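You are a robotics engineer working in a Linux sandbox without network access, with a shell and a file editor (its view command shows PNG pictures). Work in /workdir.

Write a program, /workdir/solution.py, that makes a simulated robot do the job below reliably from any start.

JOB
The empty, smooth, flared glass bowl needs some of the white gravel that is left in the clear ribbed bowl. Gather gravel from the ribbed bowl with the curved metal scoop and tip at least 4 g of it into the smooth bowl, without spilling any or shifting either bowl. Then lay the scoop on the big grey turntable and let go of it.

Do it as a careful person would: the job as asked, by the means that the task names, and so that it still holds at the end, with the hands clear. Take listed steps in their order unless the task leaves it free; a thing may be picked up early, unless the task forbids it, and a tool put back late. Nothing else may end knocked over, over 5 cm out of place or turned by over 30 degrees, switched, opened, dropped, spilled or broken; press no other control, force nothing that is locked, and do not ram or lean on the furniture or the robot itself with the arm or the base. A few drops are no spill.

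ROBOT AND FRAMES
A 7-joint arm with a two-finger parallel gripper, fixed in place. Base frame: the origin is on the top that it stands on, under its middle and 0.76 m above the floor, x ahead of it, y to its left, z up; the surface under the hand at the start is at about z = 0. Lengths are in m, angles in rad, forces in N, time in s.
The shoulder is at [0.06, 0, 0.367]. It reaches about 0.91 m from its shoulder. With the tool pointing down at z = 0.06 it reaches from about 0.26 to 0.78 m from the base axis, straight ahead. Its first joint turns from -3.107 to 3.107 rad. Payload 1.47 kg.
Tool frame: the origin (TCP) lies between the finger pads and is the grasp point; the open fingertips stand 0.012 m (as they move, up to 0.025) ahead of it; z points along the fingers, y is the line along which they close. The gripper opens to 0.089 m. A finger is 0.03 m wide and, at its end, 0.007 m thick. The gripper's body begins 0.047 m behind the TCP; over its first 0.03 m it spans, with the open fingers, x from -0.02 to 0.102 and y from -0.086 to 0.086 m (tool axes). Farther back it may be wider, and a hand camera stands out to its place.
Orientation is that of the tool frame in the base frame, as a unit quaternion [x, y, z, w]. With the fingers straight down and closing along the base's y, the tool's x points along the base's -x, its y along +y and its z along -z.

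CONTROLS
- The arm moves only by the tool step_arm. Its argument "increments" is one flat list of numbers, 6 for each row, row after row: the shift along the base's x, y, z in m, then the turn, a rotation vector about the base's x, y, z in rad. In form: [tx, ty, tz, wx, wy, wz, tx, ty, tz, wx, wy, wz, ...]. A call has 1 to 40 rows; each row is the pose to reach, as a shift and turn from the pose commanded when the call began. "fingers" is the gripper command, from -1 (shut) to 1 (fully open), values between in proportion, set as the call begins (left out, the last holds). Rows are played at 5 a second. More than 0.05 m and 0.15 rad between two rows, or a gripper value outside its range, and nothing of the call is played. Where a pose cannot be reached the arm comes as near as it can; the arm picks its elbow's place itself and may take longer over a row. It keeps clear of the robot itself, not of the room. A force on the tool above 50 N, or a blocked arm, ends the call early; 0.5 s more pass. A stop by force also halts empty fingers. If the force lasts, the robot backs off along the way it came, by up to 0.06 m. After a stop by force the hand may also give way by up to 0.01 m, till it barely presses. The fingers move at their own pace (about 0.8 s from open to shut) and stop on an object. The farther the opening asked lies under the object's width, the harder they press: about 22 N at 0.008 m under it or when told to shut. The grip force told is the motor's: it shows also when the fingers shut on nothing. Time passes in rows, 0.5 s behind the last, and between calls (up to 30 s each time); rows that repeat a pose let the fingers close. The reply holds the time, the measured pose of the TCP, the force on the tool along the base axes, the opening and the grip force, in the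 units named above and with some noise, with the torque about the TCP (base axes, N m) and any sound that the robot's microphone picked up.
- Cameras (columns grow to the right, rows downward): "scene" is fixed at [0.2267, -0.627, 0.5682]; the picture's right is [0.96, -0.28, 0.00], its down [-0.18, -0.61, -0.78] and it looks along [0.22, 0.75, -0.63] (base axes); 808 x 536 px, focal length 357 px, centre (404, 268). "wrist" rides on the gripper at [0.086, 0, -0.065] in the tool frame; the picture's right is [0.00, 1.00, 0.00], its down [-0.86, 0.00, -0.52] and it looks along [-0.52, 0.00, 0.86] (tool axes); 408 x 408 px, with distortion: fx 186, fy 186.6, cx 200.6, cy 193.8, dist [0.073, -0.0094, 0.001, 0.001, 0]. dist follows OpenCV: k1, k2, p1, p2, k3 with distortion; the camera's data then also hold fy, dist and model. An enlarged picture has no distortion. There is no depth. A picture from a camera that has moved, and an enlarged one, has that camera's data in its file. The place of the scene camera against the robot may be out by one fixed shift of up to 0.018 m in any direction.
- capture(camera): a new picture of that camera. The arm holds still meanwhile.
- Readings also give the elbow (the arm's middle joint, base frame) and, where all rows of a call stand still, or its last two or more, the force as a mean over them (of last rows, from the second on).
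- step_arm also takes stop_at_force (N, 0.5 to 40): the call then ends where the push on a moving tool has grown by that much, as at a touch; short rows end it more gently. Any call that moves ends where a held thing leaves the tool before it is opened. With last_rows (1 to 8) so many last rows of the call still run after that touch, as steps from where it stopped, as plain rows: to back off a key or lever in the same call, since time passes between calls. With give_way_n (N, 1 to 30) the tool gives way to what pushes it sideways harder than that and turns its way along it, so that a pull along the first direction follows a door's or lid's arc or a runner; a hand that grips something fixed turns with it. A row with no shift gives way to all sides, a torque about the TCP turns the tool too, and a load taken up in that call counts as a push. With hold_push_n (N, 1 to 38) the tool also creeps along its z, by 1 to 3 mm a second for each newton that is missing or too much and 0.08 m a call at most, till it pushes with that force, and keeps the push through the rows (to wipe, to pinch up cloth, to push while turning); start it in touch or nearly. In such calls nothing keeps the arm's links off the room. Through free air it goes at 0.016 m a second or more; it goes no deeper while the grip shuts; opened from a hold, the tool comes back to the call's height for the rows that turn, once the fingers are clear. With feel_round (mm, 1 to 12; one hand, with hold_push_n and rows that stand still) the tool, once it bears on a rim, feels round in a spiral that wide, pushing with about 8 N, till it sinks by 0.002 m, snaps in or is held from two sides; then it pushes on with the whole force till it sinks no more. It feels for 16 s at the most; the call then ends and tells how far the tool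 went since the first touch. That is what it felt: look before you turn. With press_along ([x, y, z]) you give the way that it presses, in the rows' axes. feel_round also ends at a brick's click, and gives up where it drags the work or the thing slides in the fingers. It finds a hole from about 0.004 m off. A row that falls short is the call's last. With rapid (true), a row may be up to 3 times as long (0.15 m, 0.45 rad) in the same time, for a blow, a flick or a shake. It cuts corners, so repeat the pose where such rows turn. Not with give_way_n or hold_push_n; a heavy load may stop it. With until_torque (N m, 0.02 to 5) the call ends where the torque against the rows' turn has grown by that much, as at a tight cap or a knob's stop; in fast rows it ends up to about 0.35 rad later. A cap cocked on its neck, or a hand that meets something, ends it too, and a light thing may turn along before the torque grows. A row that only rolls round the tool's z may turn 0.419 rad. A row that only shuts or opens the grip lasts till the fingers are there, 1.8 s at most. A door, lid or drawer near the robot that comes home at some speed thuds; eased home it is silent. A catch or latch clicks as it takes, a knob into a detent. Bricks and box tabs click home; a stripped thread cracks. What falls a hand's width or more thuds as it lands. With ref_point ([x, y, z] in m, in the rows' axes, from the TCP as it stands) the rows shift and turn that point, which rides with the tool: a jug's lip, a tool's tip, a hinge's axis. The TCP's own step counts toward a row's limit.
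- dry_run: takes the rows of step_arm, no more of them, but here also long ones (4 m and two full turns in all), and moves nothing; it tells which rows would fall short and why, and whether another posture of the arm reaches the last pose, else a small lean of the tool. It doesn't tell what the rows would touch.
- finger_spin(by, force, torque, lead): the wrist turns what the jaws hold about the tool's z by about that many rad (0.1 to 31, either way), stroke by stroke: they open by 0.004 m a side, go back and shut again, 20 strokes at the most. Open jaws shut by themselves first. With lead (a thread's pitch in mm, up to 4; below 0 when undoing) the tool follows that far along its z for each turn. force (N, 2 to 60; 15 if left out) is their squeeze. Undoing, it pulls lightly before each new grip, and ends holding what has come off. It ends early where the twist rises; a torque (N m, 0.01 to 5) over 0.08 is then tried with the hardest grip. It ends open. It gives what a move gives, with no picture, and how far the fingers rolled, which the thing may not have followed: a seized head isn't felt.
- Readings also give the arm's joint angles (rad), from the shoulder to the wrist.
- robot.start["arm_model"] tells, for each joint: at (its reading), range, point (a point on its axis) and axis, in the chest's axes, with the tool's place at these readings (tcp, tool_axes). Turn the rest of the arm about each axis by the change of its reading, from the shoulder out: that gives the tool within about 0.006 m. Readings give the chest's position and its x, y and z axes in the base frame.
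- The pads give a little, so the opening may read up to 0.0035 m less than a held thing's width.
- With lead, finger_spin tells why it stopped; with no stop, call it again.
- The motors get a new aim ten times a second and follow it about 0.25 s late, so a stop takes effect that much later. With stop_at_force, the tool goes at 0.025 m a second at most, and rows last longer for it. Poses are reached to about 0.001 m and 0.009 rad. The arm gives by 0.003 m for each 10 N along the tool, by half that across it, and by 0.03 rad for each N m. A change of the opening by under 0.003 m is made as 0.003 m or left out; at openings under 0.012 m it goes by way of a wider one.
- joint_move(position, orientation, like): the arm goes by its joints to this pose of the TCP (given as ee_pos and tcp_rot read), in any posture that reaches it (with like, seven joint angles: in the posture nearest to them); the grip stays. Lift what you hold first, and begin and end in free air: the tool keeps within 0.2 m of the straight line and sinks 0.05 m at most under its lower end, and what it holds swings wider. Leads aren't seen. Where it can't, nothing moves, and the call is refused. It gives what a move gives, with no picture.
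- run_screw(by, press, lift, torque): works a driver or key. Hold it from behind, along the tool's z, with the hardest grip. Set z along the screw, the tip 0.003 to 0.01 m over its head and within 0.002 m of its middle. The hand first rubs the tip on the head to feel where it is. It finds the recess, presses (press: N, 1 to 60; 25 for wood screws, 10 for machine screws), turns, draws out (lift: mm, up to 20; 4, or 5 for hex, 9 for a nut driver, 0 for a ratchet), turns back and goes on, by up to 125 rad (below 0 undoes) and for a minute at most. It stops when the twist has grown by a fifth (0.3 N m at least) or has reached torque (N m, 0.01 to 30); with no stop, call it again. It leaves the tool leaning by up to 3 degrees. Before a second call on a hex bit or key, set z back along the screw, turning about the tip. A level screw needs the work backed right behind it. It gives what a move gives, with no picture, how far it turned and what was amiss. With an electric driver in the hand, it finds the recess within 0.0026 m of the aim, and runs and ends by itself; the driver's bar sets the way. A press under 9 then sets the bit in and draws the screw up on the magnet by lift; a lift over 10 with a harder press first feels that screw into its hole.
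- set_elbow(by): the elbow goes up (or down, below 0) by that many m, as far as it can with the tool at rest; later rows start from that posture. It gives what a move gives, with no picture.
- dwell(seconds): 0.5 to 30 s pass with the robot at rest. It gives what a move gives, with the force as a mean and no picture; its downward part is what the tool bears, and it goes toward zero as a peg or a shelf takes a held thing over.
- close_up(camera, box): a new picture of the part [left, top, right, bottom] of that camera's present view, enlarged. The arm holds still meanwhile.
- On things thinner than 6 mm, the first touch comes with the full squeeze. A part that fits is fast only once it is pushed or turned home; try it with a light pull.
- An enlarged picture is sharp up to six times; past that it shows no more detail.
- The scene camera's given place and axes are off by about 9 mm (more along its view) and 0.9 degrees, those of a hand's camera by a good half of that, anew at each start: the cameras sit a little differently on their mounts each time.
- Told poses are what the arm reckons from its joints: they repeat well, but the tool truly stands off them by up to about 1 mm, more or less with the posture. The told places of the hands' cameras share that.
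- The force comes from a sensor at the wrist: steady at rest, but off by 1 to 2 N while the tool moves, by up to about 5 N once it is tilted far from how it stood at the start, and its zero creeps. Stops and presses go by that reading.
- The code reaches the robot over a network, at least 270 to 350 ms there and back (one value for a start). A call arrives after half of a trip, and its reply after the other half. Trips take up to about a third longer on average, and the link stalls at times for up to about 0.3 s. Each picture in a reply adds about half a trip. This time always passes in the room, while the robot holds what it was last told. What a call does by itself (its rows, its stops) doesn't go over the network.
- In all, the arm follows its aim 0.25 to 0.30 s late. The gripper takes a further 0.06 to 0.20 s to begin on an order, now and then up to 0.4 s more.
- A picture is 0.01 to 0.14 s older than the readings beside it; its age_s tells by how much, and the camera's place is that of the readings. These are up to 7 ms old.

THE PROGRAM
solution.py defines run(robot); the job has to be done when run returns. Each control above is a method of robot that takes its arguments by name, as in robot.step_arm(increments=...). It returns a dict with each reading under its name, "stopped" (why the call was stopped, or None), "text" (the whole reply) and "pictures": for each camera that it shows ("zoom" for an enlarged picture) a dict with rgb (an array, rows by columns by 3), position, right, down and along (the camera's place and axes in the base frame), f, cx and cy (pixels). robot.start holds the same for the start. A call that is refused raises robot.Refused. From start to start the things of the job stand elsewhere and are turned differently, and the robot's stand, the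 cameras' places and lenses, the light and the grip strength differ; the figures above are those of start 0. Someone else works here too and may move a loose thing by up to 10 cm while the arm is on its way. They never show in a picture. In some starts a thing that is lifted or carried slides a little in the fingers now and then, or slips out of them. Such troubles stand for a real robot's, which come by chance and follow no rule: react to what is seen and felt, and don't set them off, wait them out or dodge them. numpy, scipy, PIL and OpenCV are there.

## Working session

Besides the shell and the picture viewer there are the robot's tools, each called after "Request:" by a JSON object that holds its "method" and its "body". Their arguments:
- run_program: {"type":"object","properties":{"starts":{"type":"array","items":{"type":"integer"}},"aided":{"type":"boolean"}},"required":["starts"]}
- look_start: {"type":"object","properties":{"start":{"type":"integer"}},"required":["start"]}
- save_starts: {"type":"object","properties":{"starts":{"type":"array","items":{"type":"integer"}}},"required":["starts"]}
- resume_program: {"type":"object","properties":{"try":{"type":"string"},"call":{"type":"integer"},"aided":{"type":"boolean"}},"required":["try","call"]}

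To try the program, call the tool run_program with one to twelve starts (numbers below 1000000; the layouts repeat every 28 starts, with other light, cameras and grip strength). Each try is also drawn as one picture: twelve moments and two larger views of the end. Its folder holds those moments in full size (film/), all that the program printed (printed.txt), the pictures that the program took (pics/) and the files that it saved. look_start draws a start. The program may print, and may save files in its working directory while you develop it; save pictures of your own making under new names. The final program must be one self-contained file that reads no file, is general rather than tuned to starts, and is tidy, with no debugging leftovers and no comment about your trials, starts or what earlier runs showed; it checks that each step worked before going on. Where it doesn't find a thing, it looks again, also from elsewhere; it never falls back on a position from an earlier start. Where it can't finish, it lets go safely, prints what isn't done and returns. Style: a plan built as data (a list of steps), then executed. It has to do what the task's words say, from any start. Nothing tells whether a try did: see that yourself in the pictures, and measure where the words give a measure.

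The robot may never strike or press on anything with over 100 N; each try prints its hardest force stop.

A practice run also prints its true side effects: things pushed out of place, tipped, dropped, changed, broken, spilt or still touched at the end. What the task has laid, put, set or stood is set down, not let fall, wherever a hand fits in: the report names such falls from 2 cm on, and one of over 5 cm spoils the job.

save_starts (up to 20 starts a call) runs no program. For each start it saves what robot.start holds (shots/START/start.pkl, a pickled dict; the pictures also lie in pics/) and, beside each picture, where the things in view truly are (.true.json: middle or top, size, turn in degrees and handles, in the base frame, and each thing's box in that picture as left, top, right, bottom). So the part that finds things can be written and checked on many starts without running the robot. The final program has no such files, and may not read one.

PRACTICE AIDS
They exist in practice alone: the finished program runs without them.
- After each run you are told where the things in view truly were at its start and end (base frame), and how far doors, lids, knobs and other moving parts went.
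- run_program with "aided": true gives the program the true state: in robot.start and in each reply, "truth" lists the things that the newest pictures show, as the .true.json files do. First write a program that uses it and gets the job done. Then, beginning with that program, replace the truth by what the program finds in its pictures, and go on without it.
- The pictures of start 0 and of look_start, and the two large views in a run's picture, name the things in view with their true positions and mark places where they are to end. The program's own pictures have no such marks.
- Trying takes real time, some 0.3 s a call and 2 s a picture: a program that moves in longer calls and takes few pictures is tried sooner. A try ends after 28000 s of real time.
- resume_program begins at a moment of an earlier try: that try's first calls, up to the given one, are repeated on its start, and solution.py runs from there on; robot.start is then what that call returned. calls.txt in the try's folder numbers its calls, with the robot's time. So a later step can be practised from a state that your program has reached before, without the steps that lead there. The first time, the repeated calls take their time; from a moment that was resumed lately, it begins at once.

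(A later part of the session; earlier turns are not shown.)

View /workdir/pics/a.png

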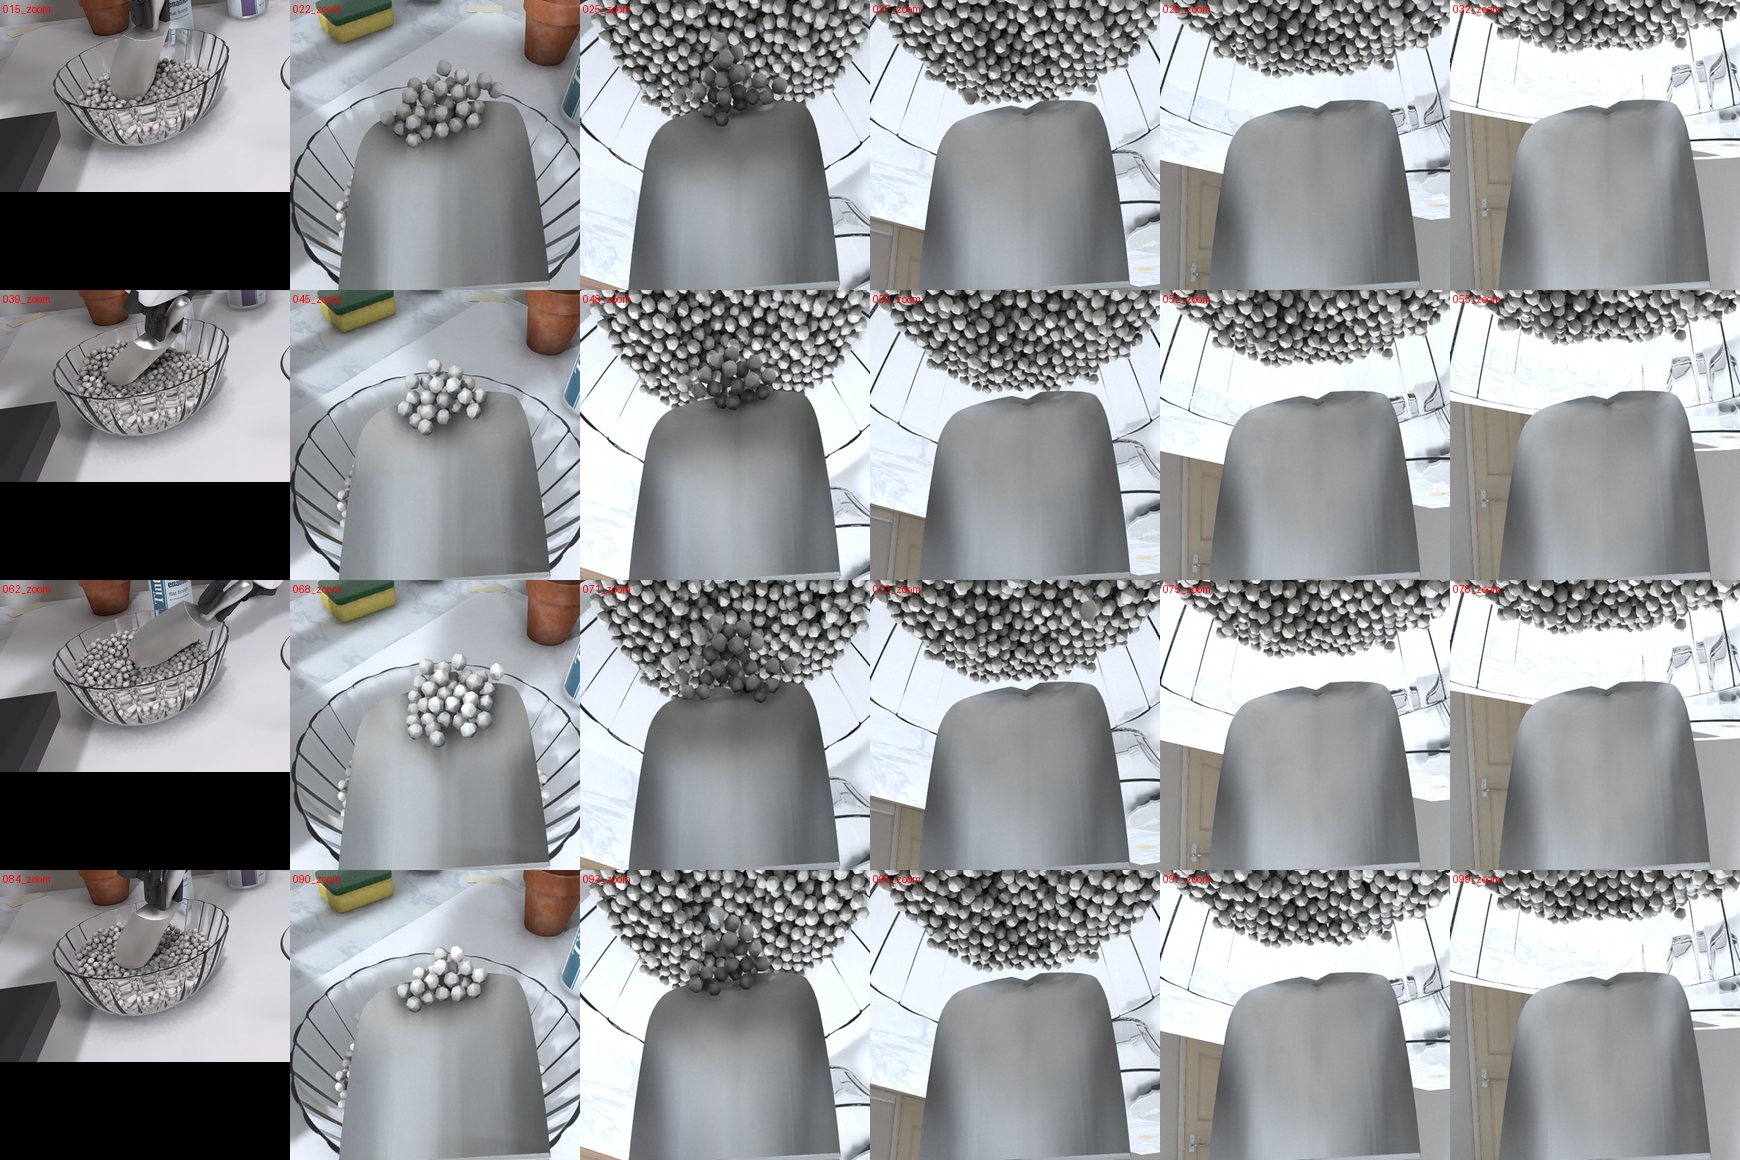

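```bash
cd /workdir; ls dev runs; cat dev/p1_geom.py; cat dev/p3_plan.py
```

```text
dev:
base.py
dbg.py
drv.py
dry.py
e1.py
e2.py
e3.py
e4.py
e5.py
e6.py
e7.py
e8.py
fake.py
kin.py
mont.py
ortho.py
p1_geom.py
p3_plan.py
t_kin.py

runs:
003_start25
004_start18
005_start20
006_start20
007_start20
008_start18
009_start20
010_start20
011_start20
from dataclasses import dataclass, field
from functools import partial

import cv2
import numpy as np
from scipy.optimize import least_squares
from scipy.spatial.transform import Rotation

rad = np.radians


# ---------------------------------------------------------------- the things

@dataclass(frozen=True)
class Round:
    """A round thing, known by the circle of its rim."""
    name: str
    radius: float
    height: float


RIBBED = Round("ribbed bowl", 0.107, 0.087)
FLARED = Round("smooth bowl", 0.089, 0.093)
TURNTABLE = Round("turntable", 0.110, 0.027)

# Scoop frame: x from the handle to the lip, z up, origin under the middle of its length.
SCOOP_LIP = np.array([0.1095, 0.0, 0.0])
BACK_WALL_X = -0.0205


# ---------------------------------------------------------------- poses

def turn(axis, angle):
    """Rotation matrices about the x (0), y (1) or z (2) axis."""
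    angle = np.asarray(angle, float)
    i, j = (axis + 1) % 3, (axis + 2) % 3
    out = np.zeros(angle.shape + (3, 3))
    out[..., axis, axis] = 1
    out[..., i, i] = out[..., j, j] = np.cos(angle)
    out[..., j, i] = np.sin(angle)
    out[..., i, j] = -np.sin(angle)
    return out


def pose(rotation, position):
    out = np.zeros(np.shape(rotation)[:-2] + (4, 4))
    out[..., :3, :3] = rotation
    out[..., :3, 3] = position
    out[..., 3, 3] = 1
    return out


def carry_points(frame, points):
    """Points given in a frame, in that frame's parent."""
    return points @ np.swapaxes(frame[..., :3, :3], -1, -2) + frame[..., None, :3, 3]


def heading(angle):
    return np.stack([np.cos(angle), np.sin(angle)], -1)


def wrap(angle):
    return (angle + np.pi) % (2 * np.pi) - np.pi


def leaning_tool(lean):
    """Tool axes with the camera on the +x side and the fingers leaning that way from straight down."""
    return turn(1, -lean) @ np.diag([1.0, -1.0, -1.0])


def key_pose(key):
    """A key is (x, y, z, azimuth, forward tilt, leftward tilt): the pose of the scoop's lip."""
    key = np.asarray(key, float)
    side = np.arctan2(key[..., 5], key[..., 4])
    tilt = np.hypot(key[..., 4], key[..., 5])
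    return pose(turn(2, key[..., 3] + side) @ turn(1, tilt) @ turn(2, -side), key[..., :3])


def grip_at(x, z, lean):
    """The tool's pose in the lip's frame when its TCP is at (x, z) of the scoop."""
    return pose(leaning_tool(lean), np.array([x, 0.0, z]) - SCOOP_LIP)


def key_steps(keys, grip, shift, angle):
    """Tool poses along one or many lines of keys, no farther apart than shift and angle."""
    keys = np.asarray(keys, float)
    out = []
    for i in range(keys.shape[-2] - 1):
        a, b = keys[..., i, :], keys[..., i + 1, :]
        probe = key_pose([a + (b - a) * t for t in np.linspace(0, 1, 9)]) @ grip
        length = np.linalg.norm(np.diff(probe[..., :3, 3], axis=0), axis=-1).sum(0).max()
        length = max(length, np.linalg.norm((b - a)[..., :3], axis=-1).max())
        swing = np.linalg.norm((b - a)[..., 3:], axis=-1).max()
        count = max(1, int(np.ceil(max(length / shift, swing / angle))))
        out += [key_pose(a + (b - a) * k / count) @ grip for k in range(1, count + 1)]
    return out


# ---------------------------------------------------------------- the arm and the room

# Balls (x, y, z, radius) in the tool frame that cover the hand, its camera and the last link.
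HAND_BALLS = np.array([
    [0, 0.03, -0.07, 0.026], [0, -0.03, -0.07, 0.026], [0, 0, -0.115, 0.045],
    [-0.043, 0, -0.118, 0.03], [0.092, 0, -0.075, 0.025],
    [0, 0, -0.165, 0.05], [0, 0, -0.24, 0.058]])
CAMERA_BALL = 4
WRIST_RADIUS = 0.058
LINK_RADIUS = 0.065


def gap_to_segment(points, a, b):
    ab = (b - a)[:, None]
    t = np.clip(((points - a[:, None]) * ab).sum(-1) / (ab * ab).sum(-1), 0, 1)
    return np.linalg.norm(points - a[:, None] - t[..., None] * ab, axis=-1)


def gap_to_prism(side, above):
    """Distance to an upright solid, from how far a point is beside it and above it."""
    return np.hypot(np.maximum(side, 0), np.maximum(above, 0)) + np.minimum(np.maximum(side, above), 0)


class Room:
    """What the arm has to keep off: its stand, the table, the round things and the clutter behind them."""

    def __init__(self, places, scene_camera):
        self.places = places
        self.scene_camera = scene_camera
        self.row = None
        if RIBBED in places and TURNTABLE in places:
            along = places[TURNTABLE] - places[RIBBED]
            along = along / np.linalg.norm(along)
            back = np.array([-along[1], along[0]])
            self.row = (places[TURNTABLE], along, back * np.sign(back @ places[TURNTABLE]))

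    def stand_gap(self, points):
        x, y, z = np.moveaxis(points, -1, 0)
        plate = gap_to_prism(gap_to_prism(np.abs(x) - 0.14, np.abs(y - 0.045) - 0.17), z - 0.1)
        return np.minimum(plate, np.hypot(x + 0.1, y - 0.17) - 0.035)

    def gap(self, points):
        xy, z = points[..., :2], points[..., 2]
        gaps = [z, self.stand_gap(points), np.linalg.norm(points - self.scene_camera, axis=-1) - 0.06]
        for thing, place in self.places.items():
            gaps.append(gap_to_prism(np.linalg.norm(xy - place, axis=-1) - thing.radius, z - thing.height))
        if self.row is None:
            gaps.append(gap_to_prism(0.62 - np.linalg.norm(xy, axis=-1), z - 0.42))
            gaps.append(z - 0.25)
        else:
            origin, along, back = self.row
            past, behind = (xy - origin) @ along, (xy - origin) @ back
            gaps += [gap_to_prism(0.12 - behind, z - 0.13), gap_to_prism(0.16 - behind, z - 0.24),
                     gap_to_prism(0.13 - past, z - 0.05), 0.42 - behind,
                     gap_to_prism(gap_to_prism(0.1 - behind, 0.2 - past), z - 0.45)]
        return np.min(gaps, axis=0)


class Kinematics:
    """The arm's model, for many postures at once. It follows a path with the least joint motion."""

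    def __init__(self, start):
        model = start["arm_model"]
        chest = pose(np.array(start["chest axes"]).T, start["chest position"])
        self.zero = np.array(model["at"])
        self.low, self.high = np.array(model["range"]).T
        self.points = carry_points(chest, np.array(model["point"]))
        self.axes = np.array(model["axis"]) @ chest[:3, :3].T
        self.axes /= np.linalg.norm(self.axes, axis=1, keepdims=True)
        self.cross = np.swapaxes(np.cross(self.axes[:, None], np.eye(3)), 1, 2)
        self.tool = chest @ pose(Rotation.from_matrix(np.array(model["tool_axes"]).T).as_matrix(), model["tcp"])

    def forward(self, joints):
        angle = (joints - self.zero)[..., None, None]
        spins = np.eye(3) + np.sin(angle) * self.cross + (1 - np.cos(angle)) * (self.cross @ self.cross)
        rotation, shift = np.tile(np.eye(3), (len(joints), 1, 1)), np.zeros((len(joints), 3))
        points, axes = [], []
        for i in range(7):
            points.append(rotation @ self.points[i] + shift)
            axes.append(rotation @ self.axes[i])
            rotation = rotation @ spins[:, i]
            shift = points[-1] - rotation @ self.points[i]
        return pose(rotation, shift) @ self.tool, np.stack(points, 1), np.stack(axes, 1)

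    @staticmethod
    def miss(tool, aim):
        spin = aim[..., :3, :3] @ np.swapaxes(tool[:, :3, :3], 1, 2)
        axis = np.stack([spin[:, 2, 1] - spin[:, 1, 2], spin[:, 0, 2] - spin[:, 2, 0], spin[:, 1, 0] - spin[:, 0, 1]], 1)
        size = np.linalg.norm(axis, axis=1, keepdims=True) + 1e-9
        angle = np.arctan2(size, np.trace(spin, axis1=1, axis2=2)[:, None] - 1)
        return np.concatenate([aim[..., :3, 3] - tool[:, :3, 3], 0.3 * angle * axis / size], 1)

    def approach(self, joints, aim, rounds):
        for _ in range(rounds):
            tool, points, axes = self.forward(joints)
            jacobian = np.concatenate([np.cross(axes, tool[:, None, :3, 3] - points), 0.3 * axes], 2)
            square = np.swapaxes(jacobian, 1, 2) @ jacobian + 1e-4 * np.eye(6)
            step = (jacobian @ np.linalg.solve(square, self.miss(tool, aim)[..., None]))[..., 0]
            step /= np.maximum(1, np.abs(step).max(1, keepdims=True) / 0.5)
            joints = np.clip(joints + step, self.low, self.high)
        return joints

    def ease(self, joints, aim, room):
        """How much room to spare each posture has at the aim: 0 is none, 1 is plenty."""
        tool, points, axes = self.forward(joints)
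        shoulder, elbow, wrist = points[:, 1], points[:, 3], points[:, 5]
        ends = np.concatenate([carry_points(tool, HAND_BALLS[:, :3]),
                               np.stack([wrist + 0.03 * axes[:, 5], wrist - 0.03 * axes[:, 5]], 1)], 1)
        radii = np.r_[HAND_BALLS[:, 3], WRIST_RADIUS, WRIST_RADIUS]
        links = np.stack([elbow + t * (wrist - elbow) for t in (0, 0.25, 0.5, 0.75)], 1)
        foot = shoulder - [0, 0, 0.27]
        own = np.minimum(gap_to_segment(ends, foot, shoulder), gap_to_segment(ends, shoulder, elbow))
        forearm = gap_to_segment(ends[:, [CAMERA_BALL]], elbow, wrist)[:, 0]
        return np.min([
            (room.gap(ends) - radii).min(1) / 0.02,
            (room.gap(links).min(1) - LINK_RADIUS) / 0.05,
            ((own - radii).min(1) - 0.085) / 0.04,
            (gap_to_segment(links[:, 2:], foot, shoulder).min(1) - 0.085 - LINK_RADIUS) / 0.04,
            (forearm - 0.085) / 0.03,
            (np.minimum(joints - self.low, self.high - joints).min(1) - 0.08) / 0.3,
            (joints[:, 3] - 0.6) / 0.35,
            (elbow[:, 2] - 0.33) / 0.08,
            (0.003 - np.linalg.norm(self.miss(tool, aim), axis=1)) / 0.002], axis=0)

    def follow(self, joints, aims, room):
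        """The last postures, the least ease on the way, and how far the joints went."""
        ease, travel = np.full(len(joints), np.inf), np.zeros(len(joints))
        for aim in aims:
            moved = self.approach(joints, aim, 2)
            step = np.abs(moved - joints).max(1)
            joints, travel = moved, travel + step
            ease = np.min([ease, self.ease(joints, aim, room), (0.6 - step) / 0.25], axis=0)
        return joints, ease, travel

    def postures(self, aims, room, tries=40):
        """Distinct clear postures at each of the aims, with the index of their aim and their ease."""
        which = np.repeat(np.arange(len(aims)), tries)
        spread = np.random.default_rng(0).uniform(-1, 1, (len(which), 7))
        joints = np.array([0, 0.3, 0, 1.9, 0, 0.5, 0]) + spread * [0.9, 0.6, 1.2, 0.8, 2.8, 1.6, 2.8]
        joints[:, 0] += np.arctan2(aims[which, 1, 3], aims[which, 0, 3])
        joints = self.approach(np.clip(joints, self.low, self.high), aims[which], 25)
        ease = self.ease(joints, aims[which], room)
        keep = distinct(np.flatnonzero(ease > 0), ease, np.c_[which, np.round(joints / 0.7)])
        return joints[keep], which[keep], ease[keep]


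def distinct(indices, worth, kinds):
    """The best index of each kind, best first."""
    indices = indices[np.argsort(-worth[indices], kind="stable")]
    return indices[np.sort(np.unique(kinds[indices], axis=0, return_index=True)[1])]


@dataclass
class Route:
    """A way through some legs: the first and last posture, and the choice and keys of each leg."""
    first: np.ndarray
    last: np.ndarray
    key: np.ndarray
    ease: float
    cost: float = 0.0
    choices: tuple = ()
    legs: tuple = ()

    @property
    def worth(self):
        return min(self.ease, 1.0) - self.cost


def extend_routes(kinematics, room, grip, routes, leg, width=60):
    """Go on from each route by each option of a leg, and keep the best of those that are clear.

    leg(key) lists its options as (choice, cost, keys), all with the same number of keys.
    """
    options = [(route, *option) for route in routes for option in leg(route.key)]
    if not options:
        return []
    keys = np.array([np.vstack([route.key, line]) for route, _, _, line in options])
    joints = np.array([route.last for route, *_ in options])
    ease, travel = np.array([route.ease for route, *_ in options]), np.zeros(len(options))
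    alive = np.arange(len(options))
    for i in range(keys.shape[1] - 1):
        aims = key_steps(keys[alive, i:i + 2], grip, 0.05, 0.16)
        joints[alive], spare, moved = kinematics.follow(joints[alive], aims, room)
        ease[alive] = np.minimum(ease[alive], spare)
        travel[alive] += moved
        alive = alive[ease[alive] > 0]
        if not len(alive):
            return []
    longer = [Route(route.first, joints[i], keys[i, -1], ease[i], route.cost + cost + 0.015 * travel[i],
                    route.choices + (choice,), route.legs + (keys[i],))
              for i in alive for route, choice, cost, _ in [options[i]]]
    kinds = np.c_[np.round(keys[alive, -1, 3:] / 0.1), np.round(joints[alive] / 0.7)]
    best = distinct(np.arange(len(longer)), np.array([route.worth for route in longer]), kinds)
    return [longer[i] for i in best[:width]]
```

```bash
cd /workdir; cat dev/drv.py dev/e8.py dev/fake.py dev/dry.py dev/ortho.py dev/mont.py; python lay.py
```

```text
def thing(rep,name):
    for t in rep['truth']:
        if t['name']==name: return t
class D:
    def __init__(s,robot): s.r=robot; s.last=robot.start; s.cam=robot.start['pictures'].get('scene') or robot.capture(camera='scene')['pictures']['scene']
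    @property
    def T(s): return pose(Rotation.from_quat(s.last['tcp_rot']).as_matrix(),s.last['ee_pos'])
    def play(s,aims,**kw):
        for k in range(0,len(aims),40):
            T=s.T; inc=[float(x) for A in aims[k:k+40] for x in np.r_[A[:3,3]-T[:3,3],Rotation.from_matrix(A[:3,:3]@T[:3,:3].T).as_rotvec()]]
            s.last=s.r.step_arm(increments=inc,**kw)
            if s.last['stopped']: print('STOPPED',s.last['stopped']); break
        e=np.linalg.norm(s.T[:3,3]-aims[-1][:3,3])
        if e>0.005: print('SHORT',round(e,3),s.last['joint angles'],s.last['text'][:200])
        return s.last
    def jm(s,T,q): s.last=s.r.joint_move(position=T[:3,3].tolist(),orientation=Rotation.from_matrix(T[:3,:3]).as_quat().tolist(),like=[float(x) for x in q])
    def zoom(s,p,h):
        cam=s.cam; d=np.array(p)-cam['position']; u=np.array([d@cam['right'],d@cam['down']])/(d@cam['along'])*cam['f']+[cam['cx'],cam['cy']]
        return s.r.close_up(camera='scene',box=[int(max(0,u[0]-h)),int(max(0,u[1]-h*.66)),int(min(808,u[0]+h)),int(min(536,u[1]+h*.66))])
    def rel(s,r=None):
        t=thing(r or s.last,'metal scoop'); T=s.T
        if not t: return None
        return [((np.array(x)-T[:3,3])@T[:3,:3]*1000).round(0).astype(int).tolist() for x in (t['handles'][0],t['centre'])],s.last['finger_gap']
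DIGS=[ # side angle, keys (r,z,tilt)
 (0,[(-0.03,0.07,70),(-0.03,0.03,70),(0.03,0.025,60),(0.055,0.035,35),(0.068,0.055,16)]),
 (0,[(-0.02,0.07,45),(0.01,0.025,45),(0.055,0.028,40),(0.068,0.045,25),(0.07,0.06,14)]),
 (-50,[(-0.04,0.075,65),(-0.04,0.04,65),(0.02,0.035,60),(0.04,0.04,45),(0.05,0.065,22)]),
 (0,[(-0.04,0.07,55),(-0.035,0.032,55),(0.03,0.028,50),(0.06,0.038,35),(0.068,0.055,16)]),
]
def run(robot):
    d=D(robot); K=Kinematics(robot.start)
    sc=thing(robot.start,'metal scoop')
    pl={RIBBED:np.array(thing(robot.start,'ribbed bowl')['centre'][:2]),FLARED:np.array(thing(robot.start,'flared bowl')['centre'][:2]),TURNTABLE:np.array(thing(robot.start,'turntable')['top'][:2])}
    room=Room(pl,d.cam['position']); room.row=(room.row[0]+0.1*room.row[2],)+room.row[1:]
    grip=grip_at(-0.052,0.029,rad(58)); held=grip_at(-0.052,0.031,rad(61))
    def rest(sc,z): az=rad(sc['yaw'])+np.pi; return np.r_[np.array(sc['centre'][:2])+0.1095*heading(az),z,wrap(az),0,0]
    def at(c,az,side,r,z,t): 
        return np.r_[c+r*heading(az+rad(side))+0.04*abs(np.sin(rad(side)))*heading(az),z,az,rad(t)*heading(rad(side))]
    def digs(key):
        out=[]
        for az in key[3]+rad(np.arange(-180,181,15)):
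            c=pl[RIBBED]; line=[np.r_[key[:2],0.17,key[3:]],at(c,az,0,0,0.17,0)]
            for side,ks in DIGS[:1]:
                line+=[at(c,az,side,*k) for k in ks]+[at(c,az,0,0.07,0.11,0),at(c,az,0,0,0.14,0),at(c,az,0,0,0.10,60),at(c,az,0,-0.02,0.10,130),at(c,az,0,0,0.12,60)]
            out.append((az,0,line))
        return out
    k0=rest(sc,0); q,_,e=K.postures((key_pose(k0)@grip)[None],room,120); print(len(q))
    routes=extend_routes(K,room,held,[Route(a,a,k0,b) for a,b in zip(q,e)],digs)
    print([(round(r.ease,2),round(np.degrees(r.choices[0]))) for r in routes])
    R=routes[0]; az=R.choices[0]; c=pl[RIBBED]
    d.jm(key_pose(rest(sc,0.1))@grip,R.first)
    d.play(key_steps([rest(sc,.1),rest(sc,.03)],grip,.02,.1),fingers=0.2); sc=thing(robot.capture(camera='wrist'),'metal scoop')
    d.play(key_steps([rest(sc,.03),rest(sc,.03),rest(sc,0)],grip,.01,.1)); d.play([key_pose(rest(sc,0))@grip],fingers=-1); print(d.rel())
    cur=[rest(sc,0)]
    def go(k,v,w): r=d.play(key_steps([cur[0],k],held,v,w)); cur[0]=k; return r
    go(R.legs[0][1],.02,.1); go(R.legs[0][2],.03,.1)
    for side,ks in DIGS:
        print('DIG',side)
        for i,k in enumerate(ks):
            r=go(at(c,az,side,*k),.006 if i else .02,.04 if i else .1); t=thing(r,'ribbed bowl'); print('  ',k,r['contact_force'],d.rel(),t and t['centre'])
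            if i in(2,): d.zoom(np.r_[c,.05],66)
        go(at(c,az,0,0.07,0.11,0),.01,.05); go(at(c,az,0,0,0.14,0),.02,.05); robot.close_up(camera='wrist',box=[120,50,280,210])
        for t in (90,105,118,130):
            go(at(c,az,0,-0.02,0.10,t),.02,.07); robot.close_up(camera='wrist',box=[120,50,280,210])
        print('  ',d.rel(),d.last['joint angles'])
        go(at(c,az,0,0,0.12,60),.02,.1)
import pickle,json,sys
def start(s):
    d=pickle.load(open(f'shots/{s}/start.pkl','rb')); t={}
    for c in ('wrist','scene'):
        for x in json.load(open(f'shots/{s}/pics/000_{c}.true.json'))['things']: t[x['name']]=x
    d['truth']=list(t.values()); return d
import sys,time; sys.path.insert(0,'dev'); import fake,runpy
class R: start=fake.start(int(sys.argv[1]))
t=time.time()
try: runpy.run_path('solution.py')['run'](R())
except AttributeError as e: print(e,time.time()-t)
import json,numpy as np,cv2
def load(f):
    c={k:(np.array(v) if isinstance(v,list) else v) for k,v in json.load(open(f[:-4]+'.json')).items()}
    c['rgb']=cv2.imread(f)[:,:,::-1].copy(); return c
def proj(c,P):
    d=np.asarray(P)-c['position']; z=d@c['along']; x=d@c['right']/z; y=d@c['down']/z
    if 'dist' in c:
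        k1,k2,p1,p2,k3=c['dist']; r=x*x+y*y; g=1+k1*r+k2*r*r+k3*r**3
        x,y=x*g+2*p1*x*y+p2*(r+2*x*x),y*g+p1*(r+2*y*y)+2*p2*x*y
    return np.stack([c['f']*x+c['cx'],c.get('fy',c['f'])*y+c['cy']],-1)
def plane(c,o,u,v,ur,vr,res,grid=0.01):
    U,V=np.meshgrid(np.arange(ur[0],ur[1],res),np.arange(vr[1],vr[0],-res))
    q=proj(c,np.array(o)+U[...,None]*np.array(u)+V[...,None]*np.array(v)).astype(np.float32)-0.5
    im=cv2.remap(c['rgb'],q[...,0],q[...,1],cv2.INTER_CUBIC)
    if grid:
        ov=im.copy()
        for a in np.arange(np.ceil(ur[0]/grid)*grid,ur[1],grid):
            x=int(round((a-ur[0])/res)); cv2.line(ov,(x,0),(x,im.shape[0]),(255,0,0),1); cv2.putText(im,str(int(round(a*1000))),(x+2,12),0,.4,(0,0,255)); cv2.putText(ov,str(int(round(a*1000))),(x+2,12),0,.4,(0,0,255))
        for a in np.arange(np.ceil(vr[0]/grid)*grid,vr[1],grid):
            y=int(round((vr[1]-a)/res)); cv2.line(ov,(0,y),(im.shape[1],y),(255,0,0),1); cv2.putText(im,str(int(round(a*1000))),(2,y-2),0,.4,(0,0,255)); cv2.putText(ov,str(int(round(a*1000))),(2,y-2),0,.4,(0,0,255))
        im=cv2.addWeighted(im,.7,ov,.3,0)
    return im
import sys,glob,os
from PIL import Image,ImageDraw
def mont(files,out,cols=4,w=408):
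    ims=[Image.open(f).convert('RGB') for f in files]
    h=int(w*max(i.height/i.width for i in ims))
    M=Image.new('RGB',(cols*w,h*((len(ims)+cols-1)//cols)))
    for k,(f,i) in enumerate(zip(files,ims)):
        i=i.resize((w,int(w*i.height/i.width)),Image.LANCZOS); ImageDraw.Draw(i).text((3,3),os.path.basename(f)[:-4],fill='red')
        M.paste(i,(k%cols*w,k//cols*h))
    M.save(out)
if __name__=='__main__':
    mont(sys.argv[4:],sys.argv[1],int(sys.argv[2]),int(sys.argv[3]))
0 scoop [0.796, -0.006, 0.021] -162.0 [0.219, 0.075, 0.041] rib [0.325, 0.26, 0.044] [0.216, 0.216, 0.088] fl [0.597, 0.283, 0.047] [0.18, 0.18, 0.094] tt [0.842, 0.278, 0.027] [0.22, 0.22]
    ee [0.4725, 0.248, 0.3178] [-0.001, 1.0, 0.0, 0.0] cam [ 0.2267 -0.627   0.5682] 357.2 [('sheet of paper', [0.64, 0.489, 0.003]), ('loaded glue stick', [0.716, 0.532, 0.092]), ('wire stand', [0.679, 0.494, 0.015]), ('glue gun', [0.697, 0.513, 0.031])]
1 scoop [0.492, -0.02, 0.021] 8.0 [0.219, 0.075, 0.041] rib [0.083, 0.37, 0.044] [0.216, 0.216, 0.088] fl [0.399, 0.251, 0.047] [0.18, 0.18, 0.094] tt [0.742, 0.278, 0.027] [0.22, 0.22]
    ee [0.4623, 0.0157, 0.2878] [0.001, 1.0, -0.001, -0.001] cam [0.0518 0.4841 0.7213] 383.1 []
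2 scoop [0.599, -0.046, 0.021] -145.0 [0.219, 0.075, 0.041] rib [0.206, 0.344, 0.044] [0.216, 0.216, 0.088] fl [0.488, 0.197, 0.047] [0.18, 0.18, 0.094] tt [0.742, 0.228, 0.027] [0.22, 0.22]
    ee [0.4825, -0.229, 0.2446] [0.0, 1.0, 0.0, 0.0] cam [0.0605 0.486  0.7223] 377.1 []
3 scoop [0.62, 0.009, 0.021] -122.0 [0.219, 0.075, 0.041] rib [0.266, 0.373, 0.044] [0.216, 0.216, 0.088] fl [0.533, 0.258, 0.047] [0.18, 0.18, 0.094] tt [0.842, 0.278, 0.027] [0.22, 0.22]
    ee [0.4313, -0.1678, 0.3187] [0.0, 1.0, 0.0, 0.0] cam [0.0733 0.6457 0.728 ] 270.8 []
4 scoop [0.561, 0.035, 0.021] -77.0 [0.219, 0.075, 0.041] rib [0.178, 0.42, 0.044] [0.216, 0.216, 0.088] fl [0.429, 0.295, 0.047] [0.18, 0.18, 0.094] tt [0.742, 0.278, 0.027] [0.22, 0.22]
    ee [0.4626, 0.011, 0.2612] [0.001, 1.0, 0.0, 0.0] cam [0.4019 0.4883 0.7192] 366.3 []
5 scoop [0.631, 0.029, 0.021] 150.0 [0.219, 0.075, 0.041] rib [0.215, 0.407, 0.044] [0.216, 0.216, 0.088] fl [0.522, 0.29, 0.047] [0.18, 0.18, 0.094] tt [0.792, 0.278, 0.027] [0.22, 0.22]
    ee [0.4523, 0.2835, 0.2971] [0.0, 1.0, 0.0, 0.0] cam [0.052  0.6295 0.5647] 338.9 [('sheet of paper', [0.59, 0.489, 0.003]), ('loaded glue stick', [0.666, 0.532, 0.092]), ('wire stand', [0.629, 0.494, 0.015]), ('glue gun', [0.647, 0.513, 0.031]), ('glue gun trigger', [0.649, 0.515, 0.038]), ('turntable plate', [0.792, 0.278, 0.022])]
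6 scoop [0.503, -0.462, 0.021] -108.0 [0.219, 0.075, 0.041] rib [0.347, 0.037, 0.044] [0.216, 0.216, 0.088] fl [0.569, -0.155, 0.047] [0.18, 0.18, 0.094] tt [0.757, -0.363, 0.027] [0.22, 0.22]
    ee [0.2375, -0.4562, 0.317] [0.0, 1.0, 0.0, 0.0] cam [ 0.3925 -0.4887  0.56  ] 289.6 []
7 scoop [0.34, -0.364, 0.021] 30.0 [0.219, 0.075, 0.041] rib [0.317, 0.19, 0.044] [0.216, 0.216, 0.088] fl [0.493, -0.045, 0.047] [0.18, 0.18, 0.094] tt [0.686, -0.293, 0.027] [0.22, 0.22]
    ee [0.4352, 0.1791, 0.3304] [0.0, 1.0, 0.0, 0.0] cam [0.057  0.6248 0.5713] 355.1 [('black can trigger', [0.516, 0.389, 0.201]), ('gold can trigger', [0.641, 0.335, 0.201]), ('black spray paint can', [0.537, 0.368, 0.114]), ('gold spray paint can', [0.672, 0.332, 0.114]), ('small clay pot', [0.506, 0.491, 0.04])]
9 scoop [0.654, -0.031, 0.021] -21.0 [0.219, 0.075, 0.041] rib [0.191, 0.333, 0.044] [0.216, 0.216, 0.088] fl [0.474, 0.241, 0.047] [0.18, 0.18, 0.094] tt [0.792, 0.278, 0.027] [0.22, 0.22]
    ee [0.4381, -0.1497, 0.2987] [0.0, 1.0, 0.0, 0.0] cam [0.2299 0.4901 0.7202] 334.1 []
11 scoop [0.318, -0.006, 0.021] 134.0 [0.219, 0.075, 0.041] rib [0.852, -0.288, 0.044] [0.216, 0.216, 0.088] fl [0.619, -0.272, 0.047] [0.18, 0.18, 0.094] tt [0.308, -0.278, 0.027] [0.22, 0.22]
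    ee [0.1947, -0.3469, 0.3169] [0.0, 1.0, 0.0, 0.0] cam [0.4088 0.6231 0.575 ] 369.5 [('glue gun plug', [0.04, -0.4, 0.041]), ('outlet switch', [0.039, -0.322, 0.039]), ('turntable plate', [0.308, -0.278, 0.022]), ('round wooden plaque', [0.1, -0.2, 0.006]), ('glue gun cord', [0.223, -0.553, 0.011]), ('desk fan vanes', [-0.105, -0.564, 0.265]), ('glue gun', [0.453, -0.513, 0.031]), ('sanding block', [-0.035, -0.195, 0.015]), ('glue gun trigger', [0.451, -0.515, 0.038]), ('wire stand', [0.471, -0.495, 0.015]), ('desk fan speed dial', [-0.082, -0.548, 0.047])]
12 scoop [0.369, 0.043, 0.021] 161.0 [0.219, 0.075, 0.041] rib [0.796, -0.269, 0.044] [0.216, 0.216, 0.088] fl [0.54, -0.261, 0.047] [0.18, 0.18, 0.094] tt [0.308, -0.278, 0.027] [0.22, 0.22]
    ee [0.2772, -0.2313, 0.3015] [0.0, 1.0, 0.0, 0.0] cam [ 0.4034 -0.4847  0.5611] 360.8 [('turntable plate', [0.308, -0.278, 0.022]), ('round wooden plaque', [0.1, -0.2, 0.006]), ('outlet switch', [0.039, -0.322, 0.039]), ('glue gun plug', [0.04, -0.4, 0.041]), ('loaded glue stick', [0.434, -0.532, 0.092]), ('glue gun', [0.453, -0.513, 0.031]), ('glue gun trigger', [0.451, -0.515, 0.038]), ('sanding block', [-0.035, -0.195, 0.015]), ('wire stand', [0.471, -0.495, 0.015]), ('glue gun cord', [0.223, -0.553, 0.011])]
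13 scoop [0.521, 0.014, 0.021] 138.0 [0.219, 0.075, 0.041] rib [0.13, 0.416, 0.044] [0.216, 0.216, 0.088] fl [0.41, 0.24, 0.047] [0.18, 0.18, 0.094] tt [0.742, 0.228, 0.027] [0.22, 0.22]
    ee [0.193, 0.3361, 0.2556] [0.001, 1.0, -0.001, 0.0] cam [ 0.3971 -0.6253  0.5694] 355.3 [('black spray paint can', [0.17, 0.59, 0.114]), ('gold spray paint can', [0.29, 0.66, 0.114]), ('small clay pot', [0.06, 0.655, 0.04]), ('sheet of paper', [0.54, 0.439, 0.003])]
14 scoop [0.621, 0.001, 0.021] 5.0 [0.219, 0.075, 0.041] rib [0.197, 0.343, 0.044] [0.216, 0.216, 0.088] fl [0.468, 0.362, 0.047] [0.18, 0.18, 0.094] tt [0.842, 0.278, 0.027] [0.22, 0.22]
    ee [0.218, 0.3229, 0.3147] [0.0, 1.0, 0.0, 0.0] cam [0.3978 0.4866 0.56  ] 411.1 [('black spray paint can', [0.27, 0.64, 0.114]), ('bag of wooden balls', [-0.084, 0.322, 0.007])]
15 scoop [0.485, 0.051, 0.021] -66.0 [0.219, 0.075, 0.041] rib [0.173, 0.322, 0.044] [0.216, 0.216, 0.088] fl [0.46, 0.29, 0.047] [0.18, 0.18, 0.094] tt [0.792, 0.278, 0.027] [0.22, 0.22]
    ee [0.3659, 0.1375, 0.2788] [0.001, 1.0, -0.001, -0.001] cam [0.2266 0.4967 0.7177] 335.8 []
16 scoop [0.453, -0.007, 0.021] 6.0 [0.219, 0.075, 0.041] rib [0.09, 0.334, 0.044] [0.216, 0.216, 0.088] fl [0.404, 0.247, 0.047] [0.18, 0.18, 0.094] tt [0.742, 0.278, 0.027] [0.22, 0.22]
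    ee [0.2372, 0.2843, 0.3242] [0.0, 1.0, 0.0, 0.0] cam [0.3945 0.6285 0.5663] 343.4 [('black spray paint can', [0.17, 0.64, 0.114])]
17 scoop [0.281, 0.345, 0.021] 67.0 [0.219, 0.075, 0.041] rib [0.815, 0.417, 0.044] [0.216, 0.216, 0.088] fl [0.633, 0.22, 0.047] [0.18, 0.18, 0.094] tt [0.414, 0.021, 0.027] [0.22, 0.22]
    ee [0.47, -0.1311, 0.2603] [-0.002, 1.0, 0.0, -0.001] cam [0.063  0.485  0.7241] 408.8 [('loaded glue stick', [0.683, -0.069, 0.092]), ('glue gun cord', [0.549, -0.233, 0.011]), ('turntable plate', [0.414, 0.021, 0.022]), ('glue gun plug', [0.311, -0.254, 0.041]), ('glue gun', [0.683, -0.042, 0.031]), ('outlet switch', [0.256, -0.2, 0.039]), ('glue gun trigger', [0.683, -0.045, 0.038]), ('wire stand', [0.683, -0.016, 0.015]), ('round wooden plaque', [0.212, -0.071, 0.006]), ('desk fan vanes', [0.325, -0.473, 0.265]), ('sheet of paper', [0.706, 0.015, 0.003]), ('desk fan speed dial', [0.33, -0.445, 0.047])]
18 scoop [0.486, 0.075, 0.021] -152.0 [0.219, 0.075, 0.041] rib [0.211, 0.338, 0.044] [0.216, 0.216, 0.088] fl [0.467, 0.267, 0.047] [0.18, 0.18, 0.094] tt [0.792, 0.278, 0.027] [0.22, 0.22]
    ee [0.2347, 0.4785, 0.2884] [0.0, 1.0, 0.0, 0.0] cam [ 0.4074 -0.6255  0.7305] 348.0 [('black can trigger', [0.189, 0.64, 0.201]), ('gold can trigger', [0.316, 0.69, 0.201]), ('black spray paint can', [0.22, 0.64, 0.114]), ('gold spray paint can', [0.34, 0.71, 0.114]), ('small clay pot', [0.11, 0.705, 0.04]), ('large wooden ball', [0.491, 0.715, 0.017])]
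19 scoop [0.832, -0.036, 0.021] 175.0 [0.219, 0.075, 0.041] rib [0.331, 0.228, 0.044] [0.216, 0.216, 0.088] fl [0.618, 0.183, 0.047] [0.18, 0.18, 0.094] tt [0.842, 0.228, 0.027] [0.22, 0.22]
    ee [0.4604, 0.0437, 0.2745] [0.001, 1.0, 0.0, -0.001] cam [0.3888 0.4846 0.7234] 270.8 []
20 scoop [0.677, 0.043, 0.021] 179.0 [0.219, 0.075, 0.041] rib [0.217, 0.332, 0.044] [0.216, 0.216, 0.088] fl [0.482, 0.242, 0.047] [0.18, 0.18, 0.094] tt [0.792, 0.228, 0.027] [0.22, 0.22]
    ee [0.4628, 0.252, 0.2778] [0.0, 1.0, 0.0, 0.0] cam [ 0.4087 -0.6217  0.5791] 321.0 [('sheet of paper', [0.59, 0.439, 0.003]), ('loaded glue stick', [0.666, 0.482, 0.092]), ('wire stand', [0.629, 0.444, 0.015]), ('glue gun', [0.647, 0.463, 0.031]), ('turntable plate', [0.792, 0.228, 0.022])]
21 scoop [0.293, 0.248, 0.021] -173.0 [0.219, 0.075, 0.041] rib [0.781, 0.422, 0.044] [0.216, 0.216, 0.088] fl [0.579, 0.229, 0.047] [0.18, 0.18, 0.094] tt [0.414, 0.021, 0.027] [0.22, 0.22]
    ee [0.2758, 0.2517, 0.2991] [0.0, 1.0, 0.0, 0.0] cam [0.4053 0.4871 0.5602] 394.7 [('turntable plate', [0.414, 0.021, 0.022]), ('round wooden plaque', [0.212, -0.071, 0.006])]
22 scoop [0.534, 0.034, 0.021] -105.0 [0.219, 0.075, 0.041] rib [0.167, 0.369, 0.044] [0.216, 0.216, 0.088] fl [0.458, 0.265, 0.047] [0.18, 0.18, 0.094] tt [0.742, 0.278, 0.027] [0.22, 0.22]
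    ee [0.4419, 0.3002, 0.3083] [0.0, 1.0, 0.0, 0.0] cam [0.2285 0.6336 0.563 ] 366.4 [('loaded glue stick', [0.616, 0.532, 0.092]), ('glue gun', [0.597, 0.513, 0.031]), ('sheet of paper', [0.54, 0.489, 0.003]), ('wire stand', [0.579, 0.494, 0.015]), ('glue gun trigger', [0.599, 0.515, 0.038]), ('turntable plate', [0.742, 0.278, 0.022])]
23 scoop [0.63, 0.026, 0.021] -86.0 [0.219, 0.075, 0.041] rib [0.223, 0.365, 0.044] [0.216, 0.216, 0.088] fl [0.524, 0.308, 0.047] [0.18, 0.18, 0.094] tt [0.792, 0.278, 0.027] [0.22, 0.22]
    ee [0.3531, 0.257, 0.2432] [0.0, 1.0, 0.0, 0.0] cam [0.3983 0.4895 0.5587] 384.0 [('sheet of paper', [0.59, 0.489, 0.003]), ('black spray paint can', [0.22, 0.64, 0.114]), ('wire stand', [0.629, 0.494, 0.015]), ('glue gun', [0.647, 0.513, 0.031]), ('loaded glue stick', [0.666, 0.532, 0.092])]
24 scoop [0.265, 0.281, 0.021] 21.0 [0.219, 0.075, 0.041] rib [0.806, 0.399, 0.044] [0.216, 0.216, 0.088] fl [0.631, 0.235, 0.047] [0.18, 0.18, 0.094] tt [0.414, 0.021, 0.027] [0.22, 0.22]
    ee [0.4449, -0.1262, 0.2822] [0.001, 1.0, 0.003, 0.0] cam [0.2361 0.6355 0.5653] 398.7 [('glue gun plug', [0.311, -0.254, 0.041]), ('turntable plate', [0.414, 0.021, 0.022]), ('glue gun cord', [0.549, -0.233, 0.011]), ('loaded glue stick', [0.683, -0.069, 0.092]), ('outlet switch', [0.256, -0.2, 0.039]), ('glue gun', [0.683, -0.042, 0.031]), ('glue gun trigger', [0.683, -0.045, 0.038]), ('round wooden plaque', [0.212, -0.071, 0.006]), ('desk fan vanes', [0.325, -0.473, 0.265]), ('wire stand', [0.683, -0.016, 0.015]), ('sheet of paper', [0.706, 0.015, 0.003]), ('desk fan speed dial', [0.33, -0.445, 0.047])]
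25 scoop [0.475, 0.035, 0.021] -167.0 [0.219, 0.075, 0.041] rib [0.211, 0.325, 0.044] [0.216, 0.216, 0.088] fl [0.46, 0.29, 0.047] [0.18, 0.18, 0.094] tt [0.792, 0.278, 0.027] [0.22, 0.22]
    ee [0.4617, 0.0174, 0.3171] [-0.001, 1.0, 0.001, -0.001] cam [0.2225 0.4854 0.7206] 371.9 []
26 scoop [0.728, -0.078, 0.021] -95.0 [0.219, 0.075, 0.041] rib [0.287, 0.244, 0.044] [0.216, 0.216, 0.088] fl [0.56, 0.189, 0.047] [0.18, 0.18, 0.094] tt [0.842, 0.228, 0.027] [0.22, 0.22]
    ee [0.4733, -0.2475, 0.2686] [0.001, 1.0, 0.0, 0.001] cam [0.2205 0.4805 0.7238] 348.8 []
27 scoop [0.518, 0.056, 0.021] 121.0 [0.219, 0.075, 0.041] rib [0.076, 0.455, 0.044] [0.216, 0.216, 0.088] fl [0.37, 0.307, 0.047] [0.18, 0.18, 0.094] tt [0.692, 0.278, 0.027] [0.22, 0.22]
    ee [0.471, 0.2514, 0.2704] [0.0, 1.0, 0.0, 0.0] cam [0.0641 0.6449 0.5607] 270.8 [('turntable plate', [0.692, 0.278, 0.022]), ('loaded glue stick', [0.566, 0.532, 0.092]), ('glue gun', [0.547, 0.513, 0.031]), ('wire stand', [0.529, 0.494, 0.015]), ('sheet of paper', [0.49, 0.489, 0.003]), ('glue gun trigger', [0.549, 0.515, 0.038])]
```

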